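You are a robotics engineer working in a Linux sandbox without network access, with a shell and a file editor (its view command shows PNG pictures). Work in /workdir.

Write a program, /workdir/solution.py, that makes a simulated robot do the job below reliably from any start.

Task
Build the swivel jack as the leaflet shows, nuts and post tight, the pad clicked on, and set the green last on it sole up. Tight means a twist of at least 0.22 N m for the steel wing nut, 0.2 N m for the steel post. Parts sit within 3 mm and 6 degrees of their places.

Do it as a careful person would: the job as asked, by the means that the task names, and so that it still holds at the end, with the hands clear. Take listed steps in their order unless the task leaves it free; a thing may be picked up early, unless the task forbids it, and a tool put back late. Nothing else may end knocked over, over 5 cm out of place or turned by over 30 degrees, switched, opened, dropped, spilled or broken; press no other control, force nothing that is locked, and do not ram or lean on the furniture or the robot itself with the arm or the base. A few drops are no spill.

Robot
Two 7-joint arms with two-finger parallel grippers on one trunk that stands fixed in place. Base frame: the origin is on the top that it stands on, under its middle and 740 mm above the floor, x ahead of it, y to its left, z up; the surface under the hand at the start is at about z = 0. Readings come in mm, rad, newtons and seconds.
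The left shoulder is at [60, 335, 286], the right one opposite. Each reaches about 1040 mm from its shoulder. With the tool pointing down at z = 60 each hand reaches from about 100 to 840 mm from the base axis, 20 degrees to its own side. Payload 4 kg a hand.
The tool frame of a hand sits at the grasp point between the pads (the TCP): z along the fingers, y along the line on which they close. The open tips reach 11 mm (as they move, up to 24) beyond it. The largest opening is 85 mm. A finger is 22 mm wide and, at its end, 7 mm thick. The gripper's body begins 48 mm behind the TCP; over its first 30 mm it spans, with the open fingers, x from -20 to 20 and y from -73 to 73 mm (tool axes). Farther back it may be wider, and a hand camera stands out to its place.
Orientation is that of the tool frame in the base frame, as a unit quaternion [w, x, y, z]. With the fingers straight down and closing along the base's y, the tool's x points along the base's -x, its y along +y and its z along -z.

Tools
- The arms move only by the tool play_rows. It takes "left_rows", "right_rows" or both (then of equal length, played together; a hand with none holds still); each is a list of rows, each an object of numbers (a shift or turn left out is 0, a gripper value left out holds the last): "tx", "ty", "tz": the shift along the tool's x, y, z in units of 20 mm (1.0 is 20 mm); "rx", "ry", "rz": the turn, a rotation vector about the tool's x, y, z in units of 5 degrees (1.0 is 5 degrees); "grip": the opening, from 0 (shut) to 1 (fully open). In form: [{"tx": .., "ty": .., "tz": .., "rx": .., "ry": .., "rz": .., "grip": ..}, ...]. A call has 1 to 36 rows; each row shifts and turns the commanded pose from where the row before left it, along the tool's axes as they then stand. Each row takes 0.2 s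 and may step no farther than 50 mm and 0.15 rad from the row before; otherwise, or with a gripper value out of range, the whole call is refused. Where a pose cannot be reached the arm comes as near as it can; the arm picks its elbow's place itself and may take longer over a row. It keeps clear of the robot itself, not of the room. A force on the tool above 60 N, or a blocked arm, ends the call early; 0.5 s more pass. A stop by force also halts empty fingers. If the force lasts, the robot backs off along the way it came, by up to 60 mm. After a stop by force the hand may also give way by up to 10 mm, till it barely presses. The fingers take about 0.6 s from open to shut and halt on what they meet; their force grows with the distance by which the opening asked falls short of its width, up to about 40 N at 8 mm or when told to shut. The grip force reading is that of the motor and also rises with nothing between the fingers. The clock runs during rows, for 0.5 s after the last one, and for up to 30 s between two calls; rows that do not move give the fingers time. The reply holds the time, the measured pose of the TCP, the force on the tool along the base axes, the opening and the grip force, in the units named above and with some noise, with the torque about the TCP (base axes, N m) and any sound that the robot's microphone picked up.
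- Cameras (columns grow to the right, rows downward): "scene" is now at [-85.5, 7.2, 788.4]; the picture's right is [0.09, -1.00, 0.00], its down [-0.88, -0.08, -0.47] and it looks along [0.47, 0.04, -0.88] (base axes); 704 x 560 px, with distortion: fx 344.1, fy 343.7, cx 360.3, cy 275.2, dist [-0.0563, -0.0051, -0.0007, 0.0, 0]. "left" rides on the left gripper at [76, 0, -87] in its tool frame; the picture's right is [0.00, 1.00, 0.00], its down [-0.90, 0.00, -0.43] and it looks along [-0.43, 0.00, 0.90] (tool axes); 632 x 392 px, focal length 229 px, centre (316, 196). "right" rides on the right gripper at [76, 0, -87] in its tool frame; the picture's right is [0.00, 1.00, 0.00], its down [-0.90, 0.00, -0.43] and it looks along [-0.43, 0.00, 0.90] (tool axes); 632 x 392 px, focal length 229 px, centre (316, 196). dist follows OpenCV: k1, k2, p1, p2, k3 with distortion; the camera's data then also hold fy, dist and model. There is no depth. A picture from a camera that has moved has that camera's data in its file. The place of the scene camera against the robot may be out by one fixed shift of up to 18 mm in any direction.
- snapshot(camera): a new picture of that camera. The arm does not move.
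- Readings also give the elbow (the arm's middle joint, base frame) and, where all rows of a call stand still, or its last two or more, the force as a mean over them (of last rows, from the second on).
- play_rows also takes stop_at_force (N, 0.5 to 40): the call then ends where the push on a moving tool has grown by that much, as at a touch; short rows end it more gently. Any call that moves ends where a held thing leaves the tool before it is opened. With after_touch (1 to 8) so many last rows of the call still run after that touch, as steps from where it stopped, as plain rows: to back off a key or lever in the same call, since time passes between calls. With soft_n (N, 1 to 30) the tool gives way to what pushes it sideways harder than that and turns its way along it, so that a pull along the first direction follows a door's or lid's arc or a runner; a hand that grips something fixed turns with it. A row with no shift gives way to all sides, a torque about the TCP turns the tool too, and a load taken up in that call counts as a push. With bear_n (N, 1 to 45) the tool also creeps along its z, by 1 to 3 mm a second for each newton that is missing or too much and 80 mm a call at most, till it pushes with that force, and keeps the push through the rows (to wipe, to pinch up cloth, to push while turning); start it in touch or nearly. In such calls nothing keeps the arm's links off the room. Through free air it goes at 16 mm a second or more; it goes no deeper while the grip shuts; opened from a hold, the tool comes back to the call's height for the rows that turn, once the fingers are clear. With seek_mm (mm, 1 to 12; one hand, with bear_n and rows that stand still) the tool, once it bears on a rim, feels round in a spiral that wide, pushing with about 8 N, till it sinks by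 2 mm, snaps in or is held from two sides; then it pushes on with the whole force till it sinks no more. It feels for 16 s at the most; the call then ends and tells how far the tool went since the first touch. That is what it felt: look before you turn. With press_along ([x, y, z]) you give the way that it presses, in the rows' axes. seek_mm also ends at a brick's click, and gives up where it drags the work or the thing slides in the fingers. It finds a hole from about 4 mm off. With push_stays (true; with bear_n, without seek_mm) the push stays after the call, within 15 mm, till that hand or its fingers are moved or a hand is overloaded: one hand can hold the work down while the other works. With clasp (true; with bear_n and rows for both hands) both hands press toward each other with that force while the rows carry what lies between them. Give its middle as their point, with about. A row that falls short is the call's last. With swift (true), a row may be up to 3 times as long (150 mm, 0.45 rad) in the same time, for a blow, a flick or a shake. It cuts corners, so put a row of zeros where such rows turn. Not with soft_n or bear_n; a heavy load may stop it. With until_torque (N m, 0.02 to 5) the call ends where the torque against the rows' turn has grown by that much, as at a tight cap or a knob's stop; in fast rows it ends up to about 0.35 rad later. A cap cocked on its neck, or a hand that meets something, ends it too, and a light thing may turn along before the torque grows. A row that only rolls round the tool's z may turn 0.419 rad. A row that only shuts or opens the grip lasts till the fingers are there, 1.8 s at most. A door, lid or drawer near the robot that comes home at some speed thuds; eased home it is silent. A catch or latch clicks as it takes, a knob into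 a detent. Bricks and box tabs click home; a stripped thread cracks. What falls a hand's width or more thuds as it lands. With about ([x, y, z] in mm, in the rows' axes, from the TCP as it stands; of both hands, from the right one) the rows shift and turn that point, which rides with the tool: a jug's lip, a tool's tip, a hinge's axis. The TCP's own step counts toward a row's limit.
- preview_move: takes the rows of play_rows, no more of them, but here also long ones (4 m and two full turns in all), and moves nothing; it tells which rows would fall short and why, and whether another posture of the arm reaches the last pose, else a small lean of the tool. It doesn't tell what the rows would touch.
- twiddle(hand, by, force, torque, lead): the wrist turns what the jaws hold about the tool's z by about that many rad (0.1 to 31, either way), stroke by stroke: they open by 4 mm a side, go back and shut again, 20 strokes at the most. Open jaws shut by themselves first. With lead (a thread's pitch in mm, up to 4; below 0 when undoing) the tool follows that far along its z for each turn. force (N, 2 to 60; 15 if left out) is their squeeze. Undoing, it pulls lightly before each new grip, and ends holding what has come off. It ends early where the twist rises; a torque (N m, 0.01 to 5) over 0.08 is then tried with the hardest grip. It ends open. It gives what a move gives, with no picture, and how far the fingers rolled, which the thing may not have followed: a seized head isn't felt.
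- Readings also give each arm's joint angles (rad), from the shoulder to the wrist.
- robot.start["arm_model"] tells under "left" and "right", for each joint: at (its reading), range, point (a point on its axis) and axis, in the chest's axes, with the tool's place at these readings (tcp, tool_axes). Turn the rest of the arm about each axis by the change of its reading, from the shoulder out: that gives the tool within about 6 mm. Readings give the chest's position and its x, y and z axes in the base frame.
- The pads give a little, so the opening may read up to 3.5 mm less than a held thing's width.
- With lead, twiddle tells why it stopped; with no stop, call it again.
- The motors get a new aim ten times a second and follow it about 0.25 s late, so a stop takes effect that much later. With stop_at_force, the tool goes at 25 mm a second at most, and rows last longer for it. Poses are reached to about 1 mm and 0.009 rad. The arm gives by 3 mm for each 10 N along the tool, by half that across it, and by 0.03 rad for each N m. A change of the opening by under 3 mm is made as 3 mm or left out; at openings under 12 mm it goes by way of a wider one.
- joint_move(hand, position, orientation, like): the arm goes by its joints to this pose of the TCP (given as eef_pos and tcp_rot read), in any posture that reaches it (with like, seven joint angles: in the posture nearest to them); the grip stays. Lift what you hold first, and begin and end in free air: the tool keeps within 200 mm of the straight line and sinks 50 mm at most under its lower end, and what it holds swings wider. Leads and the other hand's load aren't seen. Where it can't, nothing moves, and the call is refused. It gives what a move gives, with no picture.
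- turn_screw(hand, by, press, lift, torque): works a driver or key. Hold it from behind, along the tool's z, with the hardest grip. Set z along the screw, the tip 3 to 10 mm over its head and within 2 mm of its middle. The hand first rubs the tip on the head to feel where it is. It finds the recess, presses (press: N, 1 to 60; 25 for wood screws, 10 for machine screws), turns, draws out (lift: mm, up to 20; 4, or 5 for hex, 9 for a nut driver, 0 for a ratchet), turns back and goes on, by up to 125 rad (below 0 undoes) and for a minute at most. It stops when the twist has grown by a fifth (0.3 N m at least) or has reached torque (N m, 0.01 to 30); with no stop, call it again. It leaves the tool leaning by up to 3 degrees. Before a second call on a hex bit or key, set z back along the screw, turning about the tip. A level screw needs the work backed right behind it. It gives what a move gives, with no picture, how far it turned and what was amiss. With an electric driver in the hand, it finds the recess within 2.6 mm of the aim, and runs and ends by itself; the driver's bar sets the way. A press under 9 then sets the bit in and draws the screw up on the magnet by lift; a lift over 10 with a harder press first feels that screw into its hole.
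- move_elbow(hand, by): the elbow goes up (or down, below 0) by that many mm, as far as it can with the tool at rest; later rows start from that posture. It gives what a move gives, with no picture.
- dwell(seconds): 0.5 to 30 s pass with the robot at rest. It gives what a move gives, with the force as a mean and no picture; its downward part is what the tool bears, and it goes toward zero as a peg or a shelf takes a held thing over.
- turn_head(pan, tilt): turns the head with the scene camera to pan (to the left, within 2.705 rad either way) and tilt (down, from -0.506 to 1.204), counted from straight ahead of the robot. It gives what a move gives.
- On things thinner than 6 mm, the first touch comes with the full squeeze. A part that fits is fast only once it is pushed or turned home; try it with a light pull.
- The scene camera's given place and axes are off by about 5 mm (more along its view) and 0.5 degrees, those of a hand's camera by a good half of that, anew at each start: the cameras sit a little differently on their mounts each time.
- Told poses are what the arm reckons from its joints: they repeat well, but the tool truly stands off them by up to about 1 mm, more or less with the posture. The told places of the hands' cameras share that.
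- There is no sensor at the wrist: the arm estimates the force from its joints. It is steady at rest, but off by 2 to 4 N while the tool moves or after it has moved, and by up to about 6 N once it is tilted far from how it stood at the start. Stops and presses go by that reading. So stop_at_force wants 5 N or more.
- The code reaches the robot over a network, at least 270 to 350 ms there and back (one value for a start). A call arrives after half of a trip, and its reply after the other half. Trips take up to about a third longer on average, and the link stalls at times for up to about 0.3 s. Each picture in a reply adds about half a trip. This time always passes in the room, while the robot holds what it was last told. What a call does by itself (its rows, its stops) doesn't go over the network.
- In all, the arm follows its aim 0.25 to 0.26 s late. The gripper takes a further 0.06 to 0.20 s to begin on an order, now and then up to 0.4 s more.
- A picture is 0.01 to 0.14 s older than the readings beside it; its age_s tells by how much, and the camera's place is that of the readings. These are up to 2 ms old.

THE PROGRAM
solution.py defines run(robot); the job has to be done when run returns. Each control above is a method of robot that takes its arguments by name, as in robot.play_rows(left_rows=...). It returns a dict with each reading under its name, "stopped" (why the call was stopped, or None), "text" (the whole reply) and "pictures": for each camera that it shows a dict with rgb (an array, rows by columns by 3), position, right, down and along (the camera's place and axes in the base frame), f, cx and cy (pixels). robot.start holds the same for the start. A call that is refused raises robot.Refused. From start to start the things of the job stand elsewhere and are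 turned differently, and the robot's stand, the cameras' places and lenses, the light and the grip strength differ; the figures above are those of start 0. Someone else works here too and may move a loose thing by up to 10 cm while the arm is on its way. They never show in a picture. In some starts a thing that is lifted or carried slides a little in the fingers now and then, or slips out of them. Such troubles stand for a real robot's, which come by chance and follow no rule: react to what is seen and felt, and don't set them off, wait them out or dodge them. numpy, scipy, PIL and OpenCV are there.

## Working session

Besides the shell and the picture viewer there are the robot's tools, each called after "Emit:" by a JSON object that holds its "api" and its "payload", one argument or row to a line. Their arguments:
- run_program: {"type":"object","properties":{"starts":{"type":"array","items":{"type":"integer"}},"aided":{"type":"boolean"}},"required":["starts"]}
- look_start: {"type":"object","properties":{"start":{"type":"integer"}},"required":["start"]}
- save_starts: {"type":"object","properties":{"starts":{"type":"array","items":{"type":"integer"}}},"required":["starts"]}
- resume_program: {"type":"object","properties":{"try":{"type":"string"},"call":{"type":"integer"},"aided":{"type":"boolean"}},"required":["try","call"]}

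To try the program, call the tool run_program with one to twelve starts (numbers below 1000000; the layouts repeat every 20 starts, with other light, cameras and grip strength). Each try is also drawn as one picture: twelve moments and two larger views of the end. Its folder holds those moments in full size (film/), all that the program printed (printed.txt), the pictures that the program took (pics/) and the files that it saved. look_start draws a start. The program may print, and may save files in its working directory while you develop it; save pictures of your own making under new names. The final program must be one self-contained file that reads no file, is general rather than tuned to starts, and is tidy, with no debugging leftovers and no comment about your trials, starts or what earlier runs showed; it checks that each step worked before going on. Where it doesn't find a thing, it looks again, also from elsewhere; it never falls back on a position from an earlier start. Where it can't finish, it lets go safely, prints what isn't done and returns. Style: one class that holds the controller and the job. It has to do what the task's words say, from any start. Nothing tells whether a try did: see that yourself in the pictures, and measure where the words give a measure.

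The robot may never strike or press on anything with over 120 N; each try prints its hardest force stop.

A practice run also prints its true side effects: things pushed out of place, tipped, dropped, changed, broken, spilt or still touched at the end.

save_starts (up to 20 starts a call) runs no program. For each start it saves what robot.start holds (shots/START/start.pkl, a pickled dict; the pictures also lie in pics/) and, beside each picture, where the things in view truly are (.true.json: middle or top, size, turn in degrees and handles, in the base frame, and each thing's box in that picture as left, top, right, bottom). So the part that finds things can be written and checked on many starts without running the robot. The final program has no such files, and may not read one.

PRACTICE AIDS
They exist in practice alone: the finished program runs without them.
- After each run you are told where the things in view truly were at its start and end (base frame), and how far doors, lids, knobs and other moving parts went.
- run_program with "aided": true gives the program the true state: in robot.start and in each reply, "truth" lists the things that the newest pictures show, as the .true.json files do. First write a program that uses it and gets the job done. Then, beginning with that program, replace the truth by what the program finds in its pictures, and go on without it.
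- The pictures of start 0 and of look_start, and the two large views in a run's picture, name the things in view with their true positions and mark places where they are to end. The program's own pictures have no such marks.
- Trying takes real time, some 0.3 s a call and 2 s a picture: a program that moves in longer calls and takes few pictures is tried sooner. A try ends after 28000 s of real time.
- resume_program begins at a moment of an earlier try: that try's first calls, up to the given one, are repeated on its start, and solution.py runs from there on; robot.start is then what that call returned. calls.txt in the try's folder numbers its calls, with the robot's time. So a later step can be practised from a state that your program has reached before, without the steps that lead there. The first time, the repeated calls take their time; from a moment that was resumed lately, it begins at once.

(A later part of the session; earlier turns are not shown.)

```bash
cd /workdir; ls; wc -l src/*.py; cat src/a_geo.py src/b_kit.py
```

```text
dev
pics
runs
shots
solution.py
src
src_013
src_014
src_015
src_016
src_017
src_019
src_021
src_024
start0
states
view
   181 src/a_geo.py
   148 src/b_kit.py
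   150 src/c_vis.py
   112 src/d_find.py
   170 src/e_arm.py
   367 src/g_class.py
   289 src/h_job.py
   592 src/i_put.py
   125 src/k_build.py
     4 src/z_run.py
  2138 total
"""Builds the swivel jack of the leaflet and sets the green last on it, sole up.

Every part has a small solid model. The hand cameras find the parts by colour and measure them by
fitting the models' edges; grips are chosen by checking reach and clearance at both ends of a carry.
Lengths are in mm, angles in degrees, and poses are 4x4 matrices in the robot's base frame.
"""
import os
from functools import lru_cache
from itertools import chain, islice, product
from types import SimpleNamespace as Record

os.environ.setdefault("OPENBLAS_NUM_THREADS", "1")

import cv2
import numpy as np
from scipy.spatial import ConvexHull
from scipy.spatial.transform import Rotation

UP = np.array([0.0, 0.0, 1.0])
HANDS = ("left", "right")


# ---------------------------------------------------------------- poses

def unit(v):
    return v / np.maximum(np.linalg.norm(v, axis=-1, keepdims=True), 1e-9)


def pose(at=(0, 0, 0), turn=(0, 0, 0)):
    """A pose from a place and a rotation vector or a rotation matrix."""
    out = np.eye(4)
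    out[:3, 3] = at
    out[:3, :3] = turn if np.ndim(turn) == 2 else cv2.Rodrigues(np.radians(np.array(turn, float)))[0]
    return out


def spin(angle):
    return pose(turn=(0, 0, angle))


def inverse(T):
    return pose(-T[:3, :3].T @ T[:3, 3], T[:3, :3].T)


def apply(T, points):
    return np.asarray(points, float) @ T[:3, :3].T + T[:3, 3]


def shifted(T, by):
    return pose(T[:3, 3] + by, T[:3, :3])


def twisted(T, shift, turn, centre):
    """T turned about a point and then shifted."""
    return pose(centre + shift, turn) @ shifted(T, -centre)


def turn_between(A, B):
    """The rotation vector, in A's axes, that leads from A to B."""
    return np.degrees(Rotation.from_matrix(A[:3, :3].T @ B[:3, :3]).as_rotvec())


def gap(A, B):
    return np.linalg.norm(A[:3, 3] - B[:3, 3]), np.linalg.norm(turn_between(A, B))


def tip_over(a, b):
    """The shortest rotation vector that takes direction a to direction b."""
    axis = np.cross(a, b)
    return unit(axis) * np.degrees(np.arctan2(np.linalg.norm(axis), np.dot(a, b)))


def tilt_of(T):
    return np.degrees(np.arccos(np.clip(T[2, 2], -1, 1)))


def slant_of(T):
    """How far the tool is from pointing straight down."""
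    return 180 - tilt_of(T)


def heading(v):
    return np.degrees(np.arctan2(v[1], v[0]))


def pointing_down(yaw, lean=0.0):
    """The tool upright, then leaned about the line on which the fingers close."""
    return spin(yaw) @ pose(turn=(0, 180 - lean, 0))


# ---------------------------------------------------------------- solid models

def disc(r, x=0.0, y=0.0, sides=24):
    a = np.arange(sides) * 2 * np.pi / sides
    r = r / np.cos(np.pi / sides) ** 0.7
    return np.c_[x + r * np.cos(a), y + r * np.sin(a)]


def prism(outlines, low, high):
    outline = np.vstack(outlines)
    return np.vstack([np.c_[outline, np.full(len(outline), z)] for z in (low, high)])


def turned(*profile, x=0.0, y=0.0, sides=24):
    return np.vstack([np.c_[disc(r, x, y, sides), np.full(sides, z)] for r, z in profile])


def box(xs, ys, zs):
    return np.array(list(product(xs, ys, zs)), float)


def slab(length, width, height, radius):
    """A block on z = 0 with all its edges rounded."""
    quarter = np.radians([0, 30, 60, 90])
    bulge = radius * np.array([(np.cos(a) * np.cos(b), np.sin(a) * np.cos(b), np.sin(b)) for a in quarter for b in quarter])
    core = np.array([length, width, height]) / 2 - radius
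    return np.vstack([(core + bulge) * signs for signs in product((-1, 1), repeat=3)]) + height / 2 * UP


def solid(colour, points):
    hull = ConvexHull(points)
    return Record(colour=colour, hull=hull, corners=hull.points[hull.vertices],
                  planes=np.unique(hull.equations.round(4), axis=0))


def distance_to(piece, points):
    """How far the points lie outside a convex piece at the least; below zero inside it."""
    return (points @ piece.planes[:, :3].T + piece.planes[:, 3]).max(-1)


def edge_samples(a, b, first, second, sharp, step):
    count = max(1, round(np.linalg.norm(b - a) / step))
    return [[*(a + (b - a) * (t + 0.5) / count), *(b - a) / count, *first, *second, sharp] for t in range(count)]


def model(pieces, holes=(), marks=(), step=2.0):
    """A shape of convex pieces (colour, points), holes (x, y, radius, low, high) and printed outlines."""
    solids, rows = [solid(*piece) for piece in pieces], []
    for piece in solids:
        hull, mine = piece.hull, []
        for i, around in enumerate(hull.neighbors):
            for k, j in enumerate(around):
                first, second = hull.equations[[i, j], :3]
                if i < j and first @ second < 0.9999:
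                    ends = hull.points[np.delete(hull.simplices[i], k)]
                    mine += edge_samples(*ends, first, second, first @ second < 0.6, step)
        mine = np.array(mine)
        for other in solids:
            if other is not piece:
                mine = mine[distance_to(other, mine[:, :3]) > 0.05]
        rows += list(mine)
    lines = [(disc(r, x, y, 16), z, side) for x, y, r, low, high in holes
             for z, side in ((low, -UP), (high, UP)) if z is not None]
    for outline, z, side in lines + [(outline, z, UP) for outline, z in marks]:
        outline = np.c_[outline, np.full(len(outline), z)]
        for a, b in zip(outline, np.roll(outline, 1, 0)):
            rows += edge_samples(a, b, side, side, True, step)
    rows, corners = np.array(rows, float), np.vstack([piece.corners for piece in solids])
    middle = (corners.min(0) + corners.max(0)) / 2
    return Record(solids=solids, holes=holes, points=rows[:, :3], tangents=rows[:, 3:6], first=rows[:, 6:9],
                  second=rows[:, 9:12], sharp=rows[:, 12] > 0, corners=corners, middle=middle,
                  radius=np.linalg.norm(corners - middle, axis=1).max(), skin=np.vstack([corners, rows[:, :3]]))


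def clearance(shape, T, others, enough=10.0):
    """The least gap between a shape and the bench or the other (shape, pose) pairs, up to `enough`."""
    points, back = apply(T, shape.skin), inverse(T)
    low, high = points.min(0), points.max(0)
    least = min(enough, low[2])
    for other, place in others:
        corners = apply(place, other.corners)
        start, end = corners.min(0) - enough, corners.max(0) + enough
        if (start < high).all() and (end > low).all():
            close = apply(inverse(place), points[((points > start) & (points < end)).all(1)])
            corners = apply(back, corners[((corners > low - enough) & (corners < high + enough)).all(1)])
            for pieces, inside in ((other.solids, close), (shape.solids, corners)):
                if len(inside):
                    least = min(least, *(distance_to(piece, inside).min() for piece in pieces))
    return least


# ---------------------------------------------------------------- the kit

WOOD, GREY, TEAL, GREEN, GOLD, RED = range(6)
UPRIGHT, LYING, UPSIDE_DOWN = (0, 0, 0), (0, 90, 0), (0, 180, 0)
SPINDLE, STUD, INDEX, ROD = -70, 53, 18, 70
BOARD_TOP, BED_LEVEL, STUD_TOP, SPINDLE_TOP = 12, 14, 33.2, 57
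LEAD, TIGHT = 1.3, 0.28


def across(low, high, width, x=0, yaw=None, depth=None, slant=57):
    """A hold on an upright line of a part: from any side, or with the jaws closing along y turned by yaw."""
    return Record(frame=pose((x, 0, (low + high) / 2), (0, 0, yaw or 0)), length=high - low, width=width,
                  step=15 if yaw is None else 180, depth=depth or min(15, (high - low) / 2 + 6), slant=slant)


def end_to_end(radius, height):
    """A hold on both ends of a round part that lies with its x downward."""
    frame = pose((0, 0, height / 2), (0, -90, 0)) @ spin(90)
    return Record(frame=frame, length=1.4 * radius, width=height, step=180, depth=radius + 3, slant=57)


def on_edge(x, y, height, side, depth=3):
    """A hold on the top and the underside of a part that has fallen over, with the side at that heading up."""
    frame = pose((x, y, height / 2), (0, 0, side + 90)) @ pose(turn=(90, 0, 0))
    return Record(frame=frame, length=20, width=height, step=180, depth=depth, slant=57)


def kind(shape, holds=(), rests=(UPRIGHT,), period=0, **more):
    """A sort of part, with the ways in which it can be held and in which it usually rests on a flat floor.

    period: the turn about its z after which it looks the same again; 0 if it is round.
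    reversible: it is the same either way up.
    tumbles, edge_holds: how else it may rest after a fall, and how it can then be held to be stood up.
    twin: a turn about its middle after which only its holes tell how it lies.
    leans: angles from which it tips upright when it is let go.
    least: the likeness at which it counts as seen.
    """
    usual = dict(reversible=False, tumbles=(), edge_holds=[], twin=None, leans=(0,), least=0.16)
    shape = Record(**vars(shape), **{**usual, **more}, holds=holds, usual_rests=rests, period=period)
    shape.rests, shape.colour = (*rests, *shape.tumbles), shape.solids[0].colour
    coloured = np.vstack([piece.corners for piece in shape.solids if piece.colour == shape.colour])
    shape.body = (coloured.min(0) + coloured.max(0)) / 2
    return shape


def tube(colour, outer, inner, height, **more):
    shape = model([(colour, turned((outer, 0), (outer, height)))], [(0, 0, inner, 0, height)])
    holds = [across(0, height, 2 * outer)] + (height > 2 * outer) * [end_to_end(outer, height)]
    return kind(shape, holds, reversible=True, **more)


def last_shape():
    """The last on its sole with the toe along x: level slices of the heel, upright ones of the forefoot."""
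    def rounded_end(z, end, length, wide):
        a = np.radians(np.arange(-90, 91, 15))
        return np.c_[end + length * (1 - np.cos(a)), wide * np.sin(a), np.full(len(a), z)]

    def neck(z):
        return [rounded_end(z, -100, 32, 21.2), rounded_end(z, -7.3, -42, 21.2)]

    def forefoot(x, middle, wide, low, high):
        side = (0.94, 0), (1, 0.25), (0.96, 0.55), (0.83, 0.8), (0.59, 0.97)
        return [(x, middle + sign * wide * y, low + (high - low) * z) for y, z in side for sign in (-1, 1)]

    heel = [rounded_end(*row) for row in ((0, -107.2, 31, 28.1), (9, -110.7, 32, 29.8), (24, -112, 31, 28.7),
                                          (42, -109.8, 33.5, 27), (65, -104.6, 36.5, 24.7), (65, 7.3, -42, 24.2))]
    front = [forefoot(*row) for row in (
        (-45, 0, 28.9, 0, 58), (-20, 0, 30.3, 0, 71), (0, 0, 33.7, 0, 58), (14, 0, 36.5, 0, 51), (30, 0, 39.1, 0, 45),
        (48, 0.6, 39.7, 0, 41.5), (64, 1.2, 38.5, 0.8, 36), (80, 2, 34, 2, 32.3), (95, 3, 25.8, 4.5, 29.8),
        (105, 3.6, 15.9, 6.8, 27.7), (111, 4, 4.2, 8.4, 23))]
    pieces = heel + neck(87) + front[:1], neck(84) + neck(LAST_HEIGHT), front[:3], front[2:5], front[4:]
    return model([(GREEN, np.vstack(piece)) for piece in pieces], [(LAST_HOLE, 0, 5.4, None, LAST_HEIGHT)], step=3)


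LAST_HOLE, LAST_HEIGHT, WAIST = -64.7, 109, 66
WING = [(7, 2.4), (11.3, 2.4), (18, 10.4), (19, 17.5), (16.4, 20.7), (11.5, 20.5), (7, 11.7)]
ON_HUB, ON_BOTH_WINGS, ON_ONE_WING = (90, 0, 0), (121, 0, 0), ((89.1, -14.9, 14.9), (89.1, 14.9, -14.9))
LABEL = np.array([(45, -64.6, 10), (115.6, -64.6, 10), (115.6, -50.1, 10), (45, -50.1, 10)])
BED = kind(model(
    [(GREY, slab(250, 140, 10, 2))]
    + [(GREY, turned((4, 10), (4, STUD_TOP - 2), (3, STUD_TOP), x=SPINDLE, y=y)) for y in (-STUD, STUD)]
    + [(GREY, turned((3, 10), (3, 19.5), (1.7, 21.5), x=INDEX, y=y)) for y in (-38, 38)],
    marks=[(LABEL[:, :2], 10)], step=3), period=360)
THREAD_TIP = model([(GREY, turned((4, -7), (4, -2), (3, 0)))], marks=[(disc(3)[::2], 0)], step=1)
KINDS = {
    "last": kind(
        last_shape(), [across(86, 109, 45.5, -48, 0)], period=360, least=0.08, leans=(0, 27, 32),
        tumbles=((95.4, -7.9, 0), (-95.4, -7.9, 0)), edge_holds=[on_edge(36, 0, 51, side, 0) for side in (90, -90)]),
    "swivel arm": kind(
        model([(TEAL, prism([disc(20), disc(15, 140)], 0, 14)), (GREY, turned((5, 14), (5, 100), (3.5, 102), x=140))],
              [(0, 0, 8.4, 0, 14), (88, 0, 4.2, 0, 14)]),
        [across(0, 14, 35.5, 64, 0)], period=360, leans=(0, 30, 36),
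        tumbles=((90, 3.2, 0), (-90, 3.2, 0)), edge_holds=[on_edge(70, 0, 14, side) for side in (90, -90)]),
    "spindle foot": kind(
        model([(TEAL, prism([disc(15, 0, -STUD), box((-26, 26), (-11, 11), (0,))[:, :2], disc(15, 0, STUD)], 0, 10)),
               (TEAL, turned((20, 10), (20, 18))), (GREY, turned((8, 18), (8, 46.5), (6.5, 48))),
               (GREY, turned((4, 48), (4, SPINDLE_TOP - 2), (3, SPINDLE_TOP)))],
              [(0, y, 4.5, 0, 10) for y in (-STUD, STUD)]),
        [across(0, 10, 52, 0, 90)], period=180, leans=(0, 36, 48),
        tumbles=((0, 116, 0),), edge_holds=[on_edge(0, y, 10, side, -3) for y in (35, -35) for side in (0, 180)]),
    "saddle": kind(
        model([(TEAL, turned((12.5, 0), (12.5, 12))), (TEAL, turned((18, 12), (18, 16))),
               (TEAL, turned((5.75, 16), (5.75, 22)))], [(0, 0, 5.5, 0, None)]),
        [across(11, 17, 36, depth=12)], tumbles=((0, 65.4, 0), UPSIDE_DOWN), leans=(0, 25)),
    "pad": kind(
        model([(RED, turned((18, 0), (18, 12)))], [(0, 0, 5.5, 0, None)]),
        [across(0, 12, 36)], tumbles=(LYING, UPSIDE_DOWN), twin=UPSIDE_DOWN, leans=(0, 30)),
    "index pin": kind(
        model([(RED, turned((6.75, 38), (9, 44), (9, 50), (7, 52))), (RED, turned((8, 30), (8, 33), (6.75, 38))),
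               (GREY, turned((3, 0), (4, 1.5), (4, 30)))]),
        [across(42, 52, 18), end_to_end(6, 52)], (UPRIGHT, LYING), leans=(), least=0.1),
    "bearing ring": tube(GOLD, 20, 8.4, 8, tumbles=(LYING,)),
    "spacer": tube(GOLD, 12.5, 5.5, 10, tumbles=(LYING,)),
    "brass pin": kind(
        model([(GOLD, turned((4.2, 0), (5, 1), (5, 41), (4.2, 42)))]),
        [across(22, 42, 10), end_to_end(5, 42)], (UPRIGHT, LYING), reversible=True),
    "index block": kind(
        model([(GREY, slab(24, 100, 26, 3))], [(0, y, 3.2 if abs(y) > 20 else 4.25, 0, 26) for y in range(-38, 39, 19)]),
        [across(2, 26, 24, 0, 90)], period=180, reversible=True, leans=(0, 27, 32),
        tumbles=(LYING,), twin=LYING, edge_holds=[on_edge(0, 0, 26, side, 1) for side in (0, 180)]),
    "collar": tube(GREY, 16, 8.5, 8, tumbles=(LYING,)),
    "sleeve": tube(GREY, 11, 5.5, 58, rests=(UPRIGHT, LYING)),
    "post": kind(
        model([(GREY, turned((12.7, 0), (12.7, 28)))], [(0, 0, 5.25, None, 28), (0, 0, 3.8, 0, None)]),
        [across(6, 28, 25.4), end_to_end(12.7, 28)], (UPRIGHT, LYING), tumbles=(UPSIDE_DOWN,), twin=UPSIDE_DOWN),
    "wing nut": kind(
        model([(GREY, turned((8.2, 0), (8.2, 9.8)))]
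              + [(GREY, [(sign * x, y, z) for x, z in WING for y in (-1.8, 1.8)]) for sign in (-1, 1)],
              [(0, 0, 4.1, 0, 9.8)], step=1.5),
        [across(14, 21, 38, 0, 90, depth=12, slant=35)], (UPRIGHT, ON_BOTH_WINGS, ON_HUB, *ON_ONE_WING),
        period=180, leans=(0, 24, 36), least=0.2),
    "washer": tube(GREY, 11, 4.3, 4),
}
PAIRS, PLATES = ("spacer", "wing nut", "washer"), ("bed", "spindle foot", "index block", "swivel arm")

# What surrounds the bed, from the board's top under its middle. Parts can rest on the first three.
TAG = (-350, -72)
BOARD = model([(WOOD, box((-419, 419), (-82.5, 226), (-12, 0)))], step=50)
RACK = model([(WOOD, box((-380, -364), (-46, 45), (0, 8)))], step=50)
HOLDER = model([(WOOD, box((168, 268), (169, 205), (0, 18)))], step=50)
LEAFLET = model([(GREY, [(x, y, z) for x in (-225, 225) for y, z in ((234, -12), (379, 240), (420, 240), (420, -12))]),
                 (GREY, box((-900, 900), (420, 500), (-12, 900)))], step=500)
FLANNEL = model([(RED, box((434, 700), (-100, 110), (-12, 28)))], step=500)
TRUNK = model([(GREY, turned((58, 0), (58, 136), sides=12)), (GREY, box((-66, 85), (-32, 43), (64, 136))),
               (GREY, turned((53, 136), (53, 800), sides=12))]
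              + [(GREY, turned((52, 0), (52, 340), x=60, y=y, sides=12)) for y in (-335, 335)], step=500)
```

```bash
cd /workdir; cat src/h_job.py
```

```text
    def survey(self):
        """Finds the bed, calibrates both hand cameras on it and notes where the parts lie."""
        T = self.find_bed(self.view_of("scene", self.robot.start["pictures"]["scene"]))
        for hand, y in product(HANDS, (100, 300, -100)):
            if T is None:
                self.make_way(hand)
                view = self.look_at(hand, (300, y, 20), distance=380)
                T = self.find_bed(view) if view else None
        if T is None:
            raise RuntimeError("the bed plate was not found")
        self.set_out(T)
        views = []
        for hand, side, nearest in (("right", 1, -130), ("left", -1, -30)):
            self.make_way(hand)
            lookouts = [(260 * side, 150, 180, 300), (260 * side, nearest, 180, 300), (20 * side, 0, 180 + 85 * side, 250),
                        (0, 20 - 70 * side, 180, 280), (0, 0, 180 - 85 * side, 250)]
            seen = [self.look_at(hand, apply(T, (x, y, 0)), [yaw, yaw - 25, yaw + 25], distance)
                    for x, y, yaw, distance in lookouts]
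            seen = [view for view in seen if view]
            if len(seen) < 3:
                raise RuntimeError(f"the {hand} hand does not get over the bed plate")
            starts = [T] + [place for place in map(self.find_bed, seen[-3:]) if place is not None]
            starts.append(part_way(starts[-1], starts[min(1, len(starts) - 1)], 0.5))
            T = max((calibrate(BED, start, seen) for start in starts), key=lambda fitted: fitted.support).T
            self.mount[hand] = calibrate(BED, T, seen).mount
            if edge_support(BED, T, seen) < 0.25:
                raise RuntimeError(f"the {hand} camera does not see the bed plate clearly")
            self.set_out(T)
            views += seen
        self.spot(self.missing(), views)
        for name in ("last", "swivel arm", "sleeve", "spindle foot"):  # the tall ones, which a hand could run into
            self.loose(name)

    def known(self, name):
        found = [thing for thing in self.things if thing.name == name and not thing.built]
        return max(found, key=lambda thing: thing.score, default=None)

    def search(self, name, near):
        """Looks for such a part where it was last, then all over, and closely at whatever is a little like it."""
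        spots = [apply(self.bed.T, (x, y, 0)) for x in (300, 100, -120, -330, 480, -500) for y in (170, 20, -140)]
        views, hints = [], []
        if near is not None:
            hints.append(np.r_[near[:2], 15])
            spots = 3 * hints + sorted(spots, key=lambda spot: np.linalg.norm(spot - near))
        while spots and not self.known(name):
            spot = spots.pop(0)
            hand = "left" if spot[1] > 150 else "right"
            self.make_way(hand)
            view = self.look_at(hand, spot, [*np.roll([225, 135, 180], -len(views)), 265, 95], 230 + KINDS[name].radius)
            if view:
                mark_plates(view, self.built())
                views.append(view)
                self.spot(self.missing(), views[-3:])
                for score, _, T in self.candidates([name], [view], self.obstacles())[:1]:
                    at = apply(T, KINDS[name].middle)
                    if score > KINDS[name].least / 2 and all(np.linalg.norm(at - hint) > 70 for hint in hints):
                        hints.append(at)
                        spots = [at, at, *spots]
        return views

    def loose(self, name, near=None):
        """A loose part of that name. If none is seen clearly, whatever is most like it is laid on the open board."""
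        for _ in range(3):
            views = self.search(name, near)
            if self.known(name):
                return self.known(name)
            self.spot([name] * (near is not None), views[:4], 0.3)
            doubtful = self.known(name)
            if doubtful is None:
                break
            self.shift(doubtful)
            self.forget(doubtful)
            near = doubtful.T[:3, 3]
        raise RuntimeError(f"the {name} was not found")

    def knows(self, thing):
        return any(thing is other for other in self.things)

    def forget(self, thing):
        self.things = [other for other in self.things if other is not thing]

    def confirm(self, thing, view):
        """Measures a loose thing again with a new view. False if it is no longer there."""
        shape, others, views = thing.shape, self.obstacles(thing), [view, *thing.views[:2]]
        T = fit(shape, thing.T, [view], (3, 3, 0.5, 1, 1, 5), (6, 4, 3, 2), others)
        score, T = self.measure(shape, T, views, others)
        if score < 0.3:
            score, T = self.measure(shape, T, views, others, True)
        fresh = self.likeness(shape, T, [view], others)
        if fresh < 0.35 and shape.radius < 40:  # it may have rolled since the earlier views
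            pixel = project(view, apply(T, shape.body))[0]
            for start in self.guesses(shape, view, evidence_of(view, shape.colour, others), pixel):
                rival, place = self.measure(shape, start, [view], others)
                if rival > max(1.35 * fresh, shape.least):
                    score, fresh, T, views = rival, rival / 1.35, place, [view]
        outlined = edge_support(shape, T, [view], others) > 0.27 and shows_colour(shape, T, view)
        if fresh < 0.7 * shape.least and not outlined:
            return False
        thing.T, thing.score, thing.views = T, max(score, 0.01), views
        return True

    def review(self, view, target):
        """Checks the loose things around the target in a new view, and finds again those that have moved.

        A bystander that is neither confirmed nor found elsewhere stays an obstacle, with a score of 0.
        """
        mark_plates(view, self.built())
        around = [thing for thing in self.things if not thing.built and thing.hand is None and thing is not target
                  and gap(thing.T, target.T)[0] < 110 + thing.shape.radius
                  and unhidden(view, apply(thing.T, thing.shape.skin[::7]), self.obstacles(thing)).mean() > 0.8]
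        doubted = [thing for thing in (*around, target) if not self.confirm(thing, view)]
        for thing in doubted:
            self.forget(thing)
        self.spot(self.missing(), [view])
        for thing in doubted:
            if thing is not target and thing.name in self.missing():
                thing.score = 0.0
                self.things.append(thing)

    def mistaken(self, hand, thing, view):
        """Whether the thing's holes show that it lies the other way round. If so, its pose is put right."""
        shape, T = thing.shape, thing.T
        if shape.twin is None:
            return False
        middle, yaw = apply(T, shape.middle), heading(T[:3, 2])
        if not shape.period and abs(T[2, 2]) < 0.5:
            start = self.aimed[hand]
            view = self.look_at(hand, middle, [yaw + turn for turn in (0, 180, 30, -30, 150, 210)], 170, (25, -55)) or view
            self.travel(hand, start)
        twin = self.settled(shape, twisted(T, 0, T[:3, :3] @ shape.twin, middle))
        support = [edge_support(shape, fit(shape, S, [view], (2, 2, 0.5, 1, 1, 3), (4, 3, 2)), [view], (), True)
                   for S in (T, twin)]
        if support[1] > support[0] + 0.03:
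            thing.T = twin
        return thing.T is twin

    # ------------------------------------------------------------ choosing a grip

    def aliases(self, thing):
        """The poses that describe the thing for a grip: a round one with its x downhill, a lying nut on both wings."""
        shape, poses = thing.shape, [thing.T]
        if shape.reversible:
            poses.append(thing.T @ pose(2 * shape.middle * UP, UPSIDE_DOWN))
            poses = [T for T in poses if T[2, 2] > -0.3]
        if not shape.period and tilt_of(poses[0]) > 175:
            return [poses[0] @ spin(yaw) for yaw in range(0, 360, 30)]
        if not shape.period:
            return [T @ spin(heading(-T[2, :3]) if tilt_of(T) > 1 else -heading(T[:3, 0])) for T in poses]
        if thing.name == "wing nut" and tilt_of(thing.T) > 60:
            T, rim = thing.T, pose((0, -8.2, 9.8))
            T = shifted(T, 8 * T[2, 0] * T[:3, 0] * (1, 1, 0)) @ spin(heading(T[2, :3]) - 90)
            return [T @ rim @ pose(turn=(max(0, 119 - tilt_of(T)), 0, 0)) @ inverse(rim)]
        return poses

    def grips(self, thing, place):
        """Ways to hold the thing clear of its floor and its seat, as (cost, its pose, the tool in its frame, width)."""
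        shape, seat = thing.shape, place.seats()[0]
        under = apply(seat, shape.corners)[:, 2].min() + 2.0 - place.drop
        for T, hold in product(self.aliases(thing), shape.holds + shape.edge_holds * (place.fix == self.set_down)):
            line, later, tip = T @ hold.frame, seat @ hold.frame, finger_tip(hold.width)
            lying, thin = 60 < tilt_of(line) < 150, hold.length < 5
            tips = box((-11, 11), np.outer((-1, 1), (hold.width / 2, hold.width / 2 + 15)).ravel(), (tip,))
            for yaw, lean, offset in product(range(0, 360, hold.step), LEANS, (0, 6, -6) if thin else (0, 5, -5)):
                grip = pointing_down(yaw, lean) @ pose((offset, 0, (15 if lying else hold.depth) - tip))
                slant, seat_slant = slant_of(line @ grip), slant_of(later @ grip)
                if slant > (hold.slant if lying else 57) or seat_slant > place.slant or offset and (lying or not lean):
                    continue
                if lying:  # the fingers' lowest corner goes under the middle of the line
                    corner = apply(grip, tips[apply(line @ grip, tips)[:, 2].argmin()])
                    grip = shifted(grip, -corner[2] * min(1, slant / 30) * UP)
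                for where, floor in ((later, under), (line, None)):
                    points = apply(where @ grip, tips)
                    floor = self.floor_under(points, 1) + 1 - 0.7 * thin if floor is None else floor
                    way = unit(where[2, :3] - where[2, :3] @ grip[:3, 1] * grip[:3, 1])
                    grip = shifted(grip, way * max(0, *floor - points[:, 2]) / max(0.3, where[2, :3] @ way))
                along = apply(inverse(grip), np.outer(np.linspace(-0.5, 0.5, 21), hold.length * UP))
                held = ((np.abs(along[:, 0]) < 10) & (along[:, 2] < tip)).mean() * hold.length
                if held > 2.2:
                    cost = (seat_slant / 30) ** 2 + (slant / 40) ** 2 + 5 / held + abs(offset) / 25
                    cost += 3 * thin / max(0.5, tip - along[10, 2])
                    cost += 6 * abs((line @ grip)[2, 1]) * lying + 2 * (hold is not shape.holds[0])
                    yield cost, T, hold.frame @ grip, hold.width

    def shun(self, hand, T):
        self.shunned.append((hand, T))

    def wariness(self, hand, T):
        """A cost for poses like those at which this hand has failed before, or with the wrist where it was then."""
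        return sum(1.2 * (np.array(gap(T, failed)) < (25, 20)).all() + 0.7 * (np.linalg.norm(wrist_of(T) - wrist_of(failed)) < 40)
                   for other, failed in self.shunned if other == hand)

    def fits_at(self, hand, T, opening, others, rises=(0, 12, 30, 55)):
        """Whether the open hand comes down to T without touching anything."""
        return all(clearance(hand_shape(opening), drawn_up(T, rise), others, 3) > 0.6 for rise in rises)

    def landing(self, hand, thing, place, grip, width, start):
        """The best of the place's seats for this grip, as (cost, the thing's pose there), or None."""
        options, others = [], self.obstacles(thing)
        for seat, yaw in product(place.seats(), range(0, 360, place.keyed or 15)):
            seat = pose(seat[:3, 3], (spin(yaw) @ seat)[:3, :3])
            T = shifted(seat @ grip, place.drop * UP)
            cost = strain_at(hand, T, shifted(T, (place.entry + 40) * UP), *rolled(T, place.sweep, 120))
            cost += abs(winding(hand, T) - place.sweep / 2) / 30 if place.sweep else overwound(hand, T)
            cost += abs(unwound(hand, start, T)) / 200
            options += [(cost + self.wariness(hand, T), seat, T)] * int(cost < 5)
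        for cost, seat, T in sorted(options, key=lambda option: option[0]):
            if self.fits_at(hand, T, width + 7, others) and clearance(
                    thing.shape, shifted(seat, (place.entry + 2) * UP), others, 3) > -1 and all(
                    clearance(hand_shape(width), shifted(S, 30 * UP), self.fixtures[:1], 30) > 18
                    for S in (T, *rolled(T, place.sweep, 45))):
                return cost, seat
        return None

    def plans(self, thing, place):
        """Grips with which one hand can both take the thing and put it in its place, the best first."""
        options, others, landings, ready = [], self.obstacles(thing), {}, []
        for (cost, T, grip, width), hand in product(self.grips(thing, place), HANDS):
            at = T @ grip
            cost += abs(unwound(hand, self.tool(hand), at)) / 200 + gap(self.tool(hand), at)[0] / 500
            options.append((cost + overwound(hand, at), hand, T, grip, width))
        for cost, hand, T, grip, width in sorted(options, key=lambda option: option[0]):
            while ready and ready[0].cost < cost + 0.3:
                yield ready.pop(0)
            at = T @ grip
            cost += strain_at(hand, at, shifted(at, 60 * UP)) + self.wariness(hand, at)
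            key = hand, *grip[2].round(2), round(heading(grip[:3, 1])) * bool(place.keyed)
            if cost == np.inf or landings.get(key, True) is None:
                continue
            spare = next((spare for spare in (18, 11, 6) if self.fits_at(
                hand, at, min(width + spare, FULLY_OPEN), [*others, (thing.shape, T)])), None)
            if spare is not None and self.fits_at(hand, at, width + 2, others, (0.8,)):
                landings[key] = self.landing(hand, thing, place, grip, width, at)
                if landings[key] is not None:
                    ready.append(Record(cost=cost + landings[key][0] + (18 - spare) / 10, hand=hand, at=at, grip=grip,
                                        width=width, opening=width + spare, seat=landings[key][1]))
                    ready.sort(key=lambda plan: plan.cost)
        yield from ready

    # ------------------------------------------------------------ picking up and putting in

    def hover(self, hand, T, least):
        """T raised by at least that much, and until the hand is well clear of everything."""
        poses = [shifted(T, rise * UP) for rise in least + np.arange(0, 121, 10)]
        return max(poses, key=lambda T: min(12, round(self.room(hand, T, 13) / 2) * 2))

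    def rehearsed(self, plan, place):
        """Whether the arm, as it now stands, can go on to the grip and from there to the seat."""
        goal = plan.seat @ plan.grip
        over = shifted(goal, (place.entry + 40) * UP)
        return self.in_reach(plan.hand, [self.aimed[plan.hand], plan.at, *course(
            plan.hand, self.aimed[plan.hand], over, over[2, 3], pace=(90, 30)), goal, *rolled(goal, place.sweep, 60)])

    def approach(self, thing, place):
        """Brings a hand over the thing and measures it from there. Returns the plan, or None if there is none."""
        from_above = False
        for _ in range(8):
            plan = next(self.plans(thing, place), None)
            if plan is None:
                return None
            hand, view = plan.hand, None
            self.make_way(hand)
            if slant_of(plan.at) > 25 and not from_above:
                yaw = yaw_between(pointing_down(0), upright(plan.at))
                view = self.look_at(hand, apply(thing.T, thing.shape.middle), [yaw, yaw + 40, yaw - 40], 190, (0, -15))
            elif self.travel(hand, self.hover(hand, plan.at, 65), [plan.at], FULLY_OPEN):
                view = self.look(hand)
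            else:
                self.shun(hand, plan.at)
            from_above = True
            if view is not None:
                self.review(view, thing)
                if not self.knows(thing) or self.mistaken(hand, thing, view):
                    return None
                if thing.name == "wing nut" and 60 < tilt_of(thing.T) < 110:
                    if not self.press_wings(hand, thing):
                        return None
                    continue
                plan = next((plan for plan in islice(self.plans(thing, place), 6) if plan.hand == hand and (
                    gap(plan.at, self.tool(hand))[1] < 13 and np.hypot(*(plan.at - self.tool(hand))[:2, 3]) < 15)), None)
                if plan and self.rehearsed(plan, place):
                    plan.pinpointed = place.fine and slant_of(plan.at) < 15
                    if plan.pinpointed:
                        T, share = self.pinpoint(hand, thing.shape, thing.T, view, lambda: self.obstacles(thing))
                        plan.at = shifted(plan.at, (T - thing.T)[:3, 3] - share)
                    return plan
                if plan:
                    self.shun(hand, plan.seat @ plan.grip)
        return None
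```

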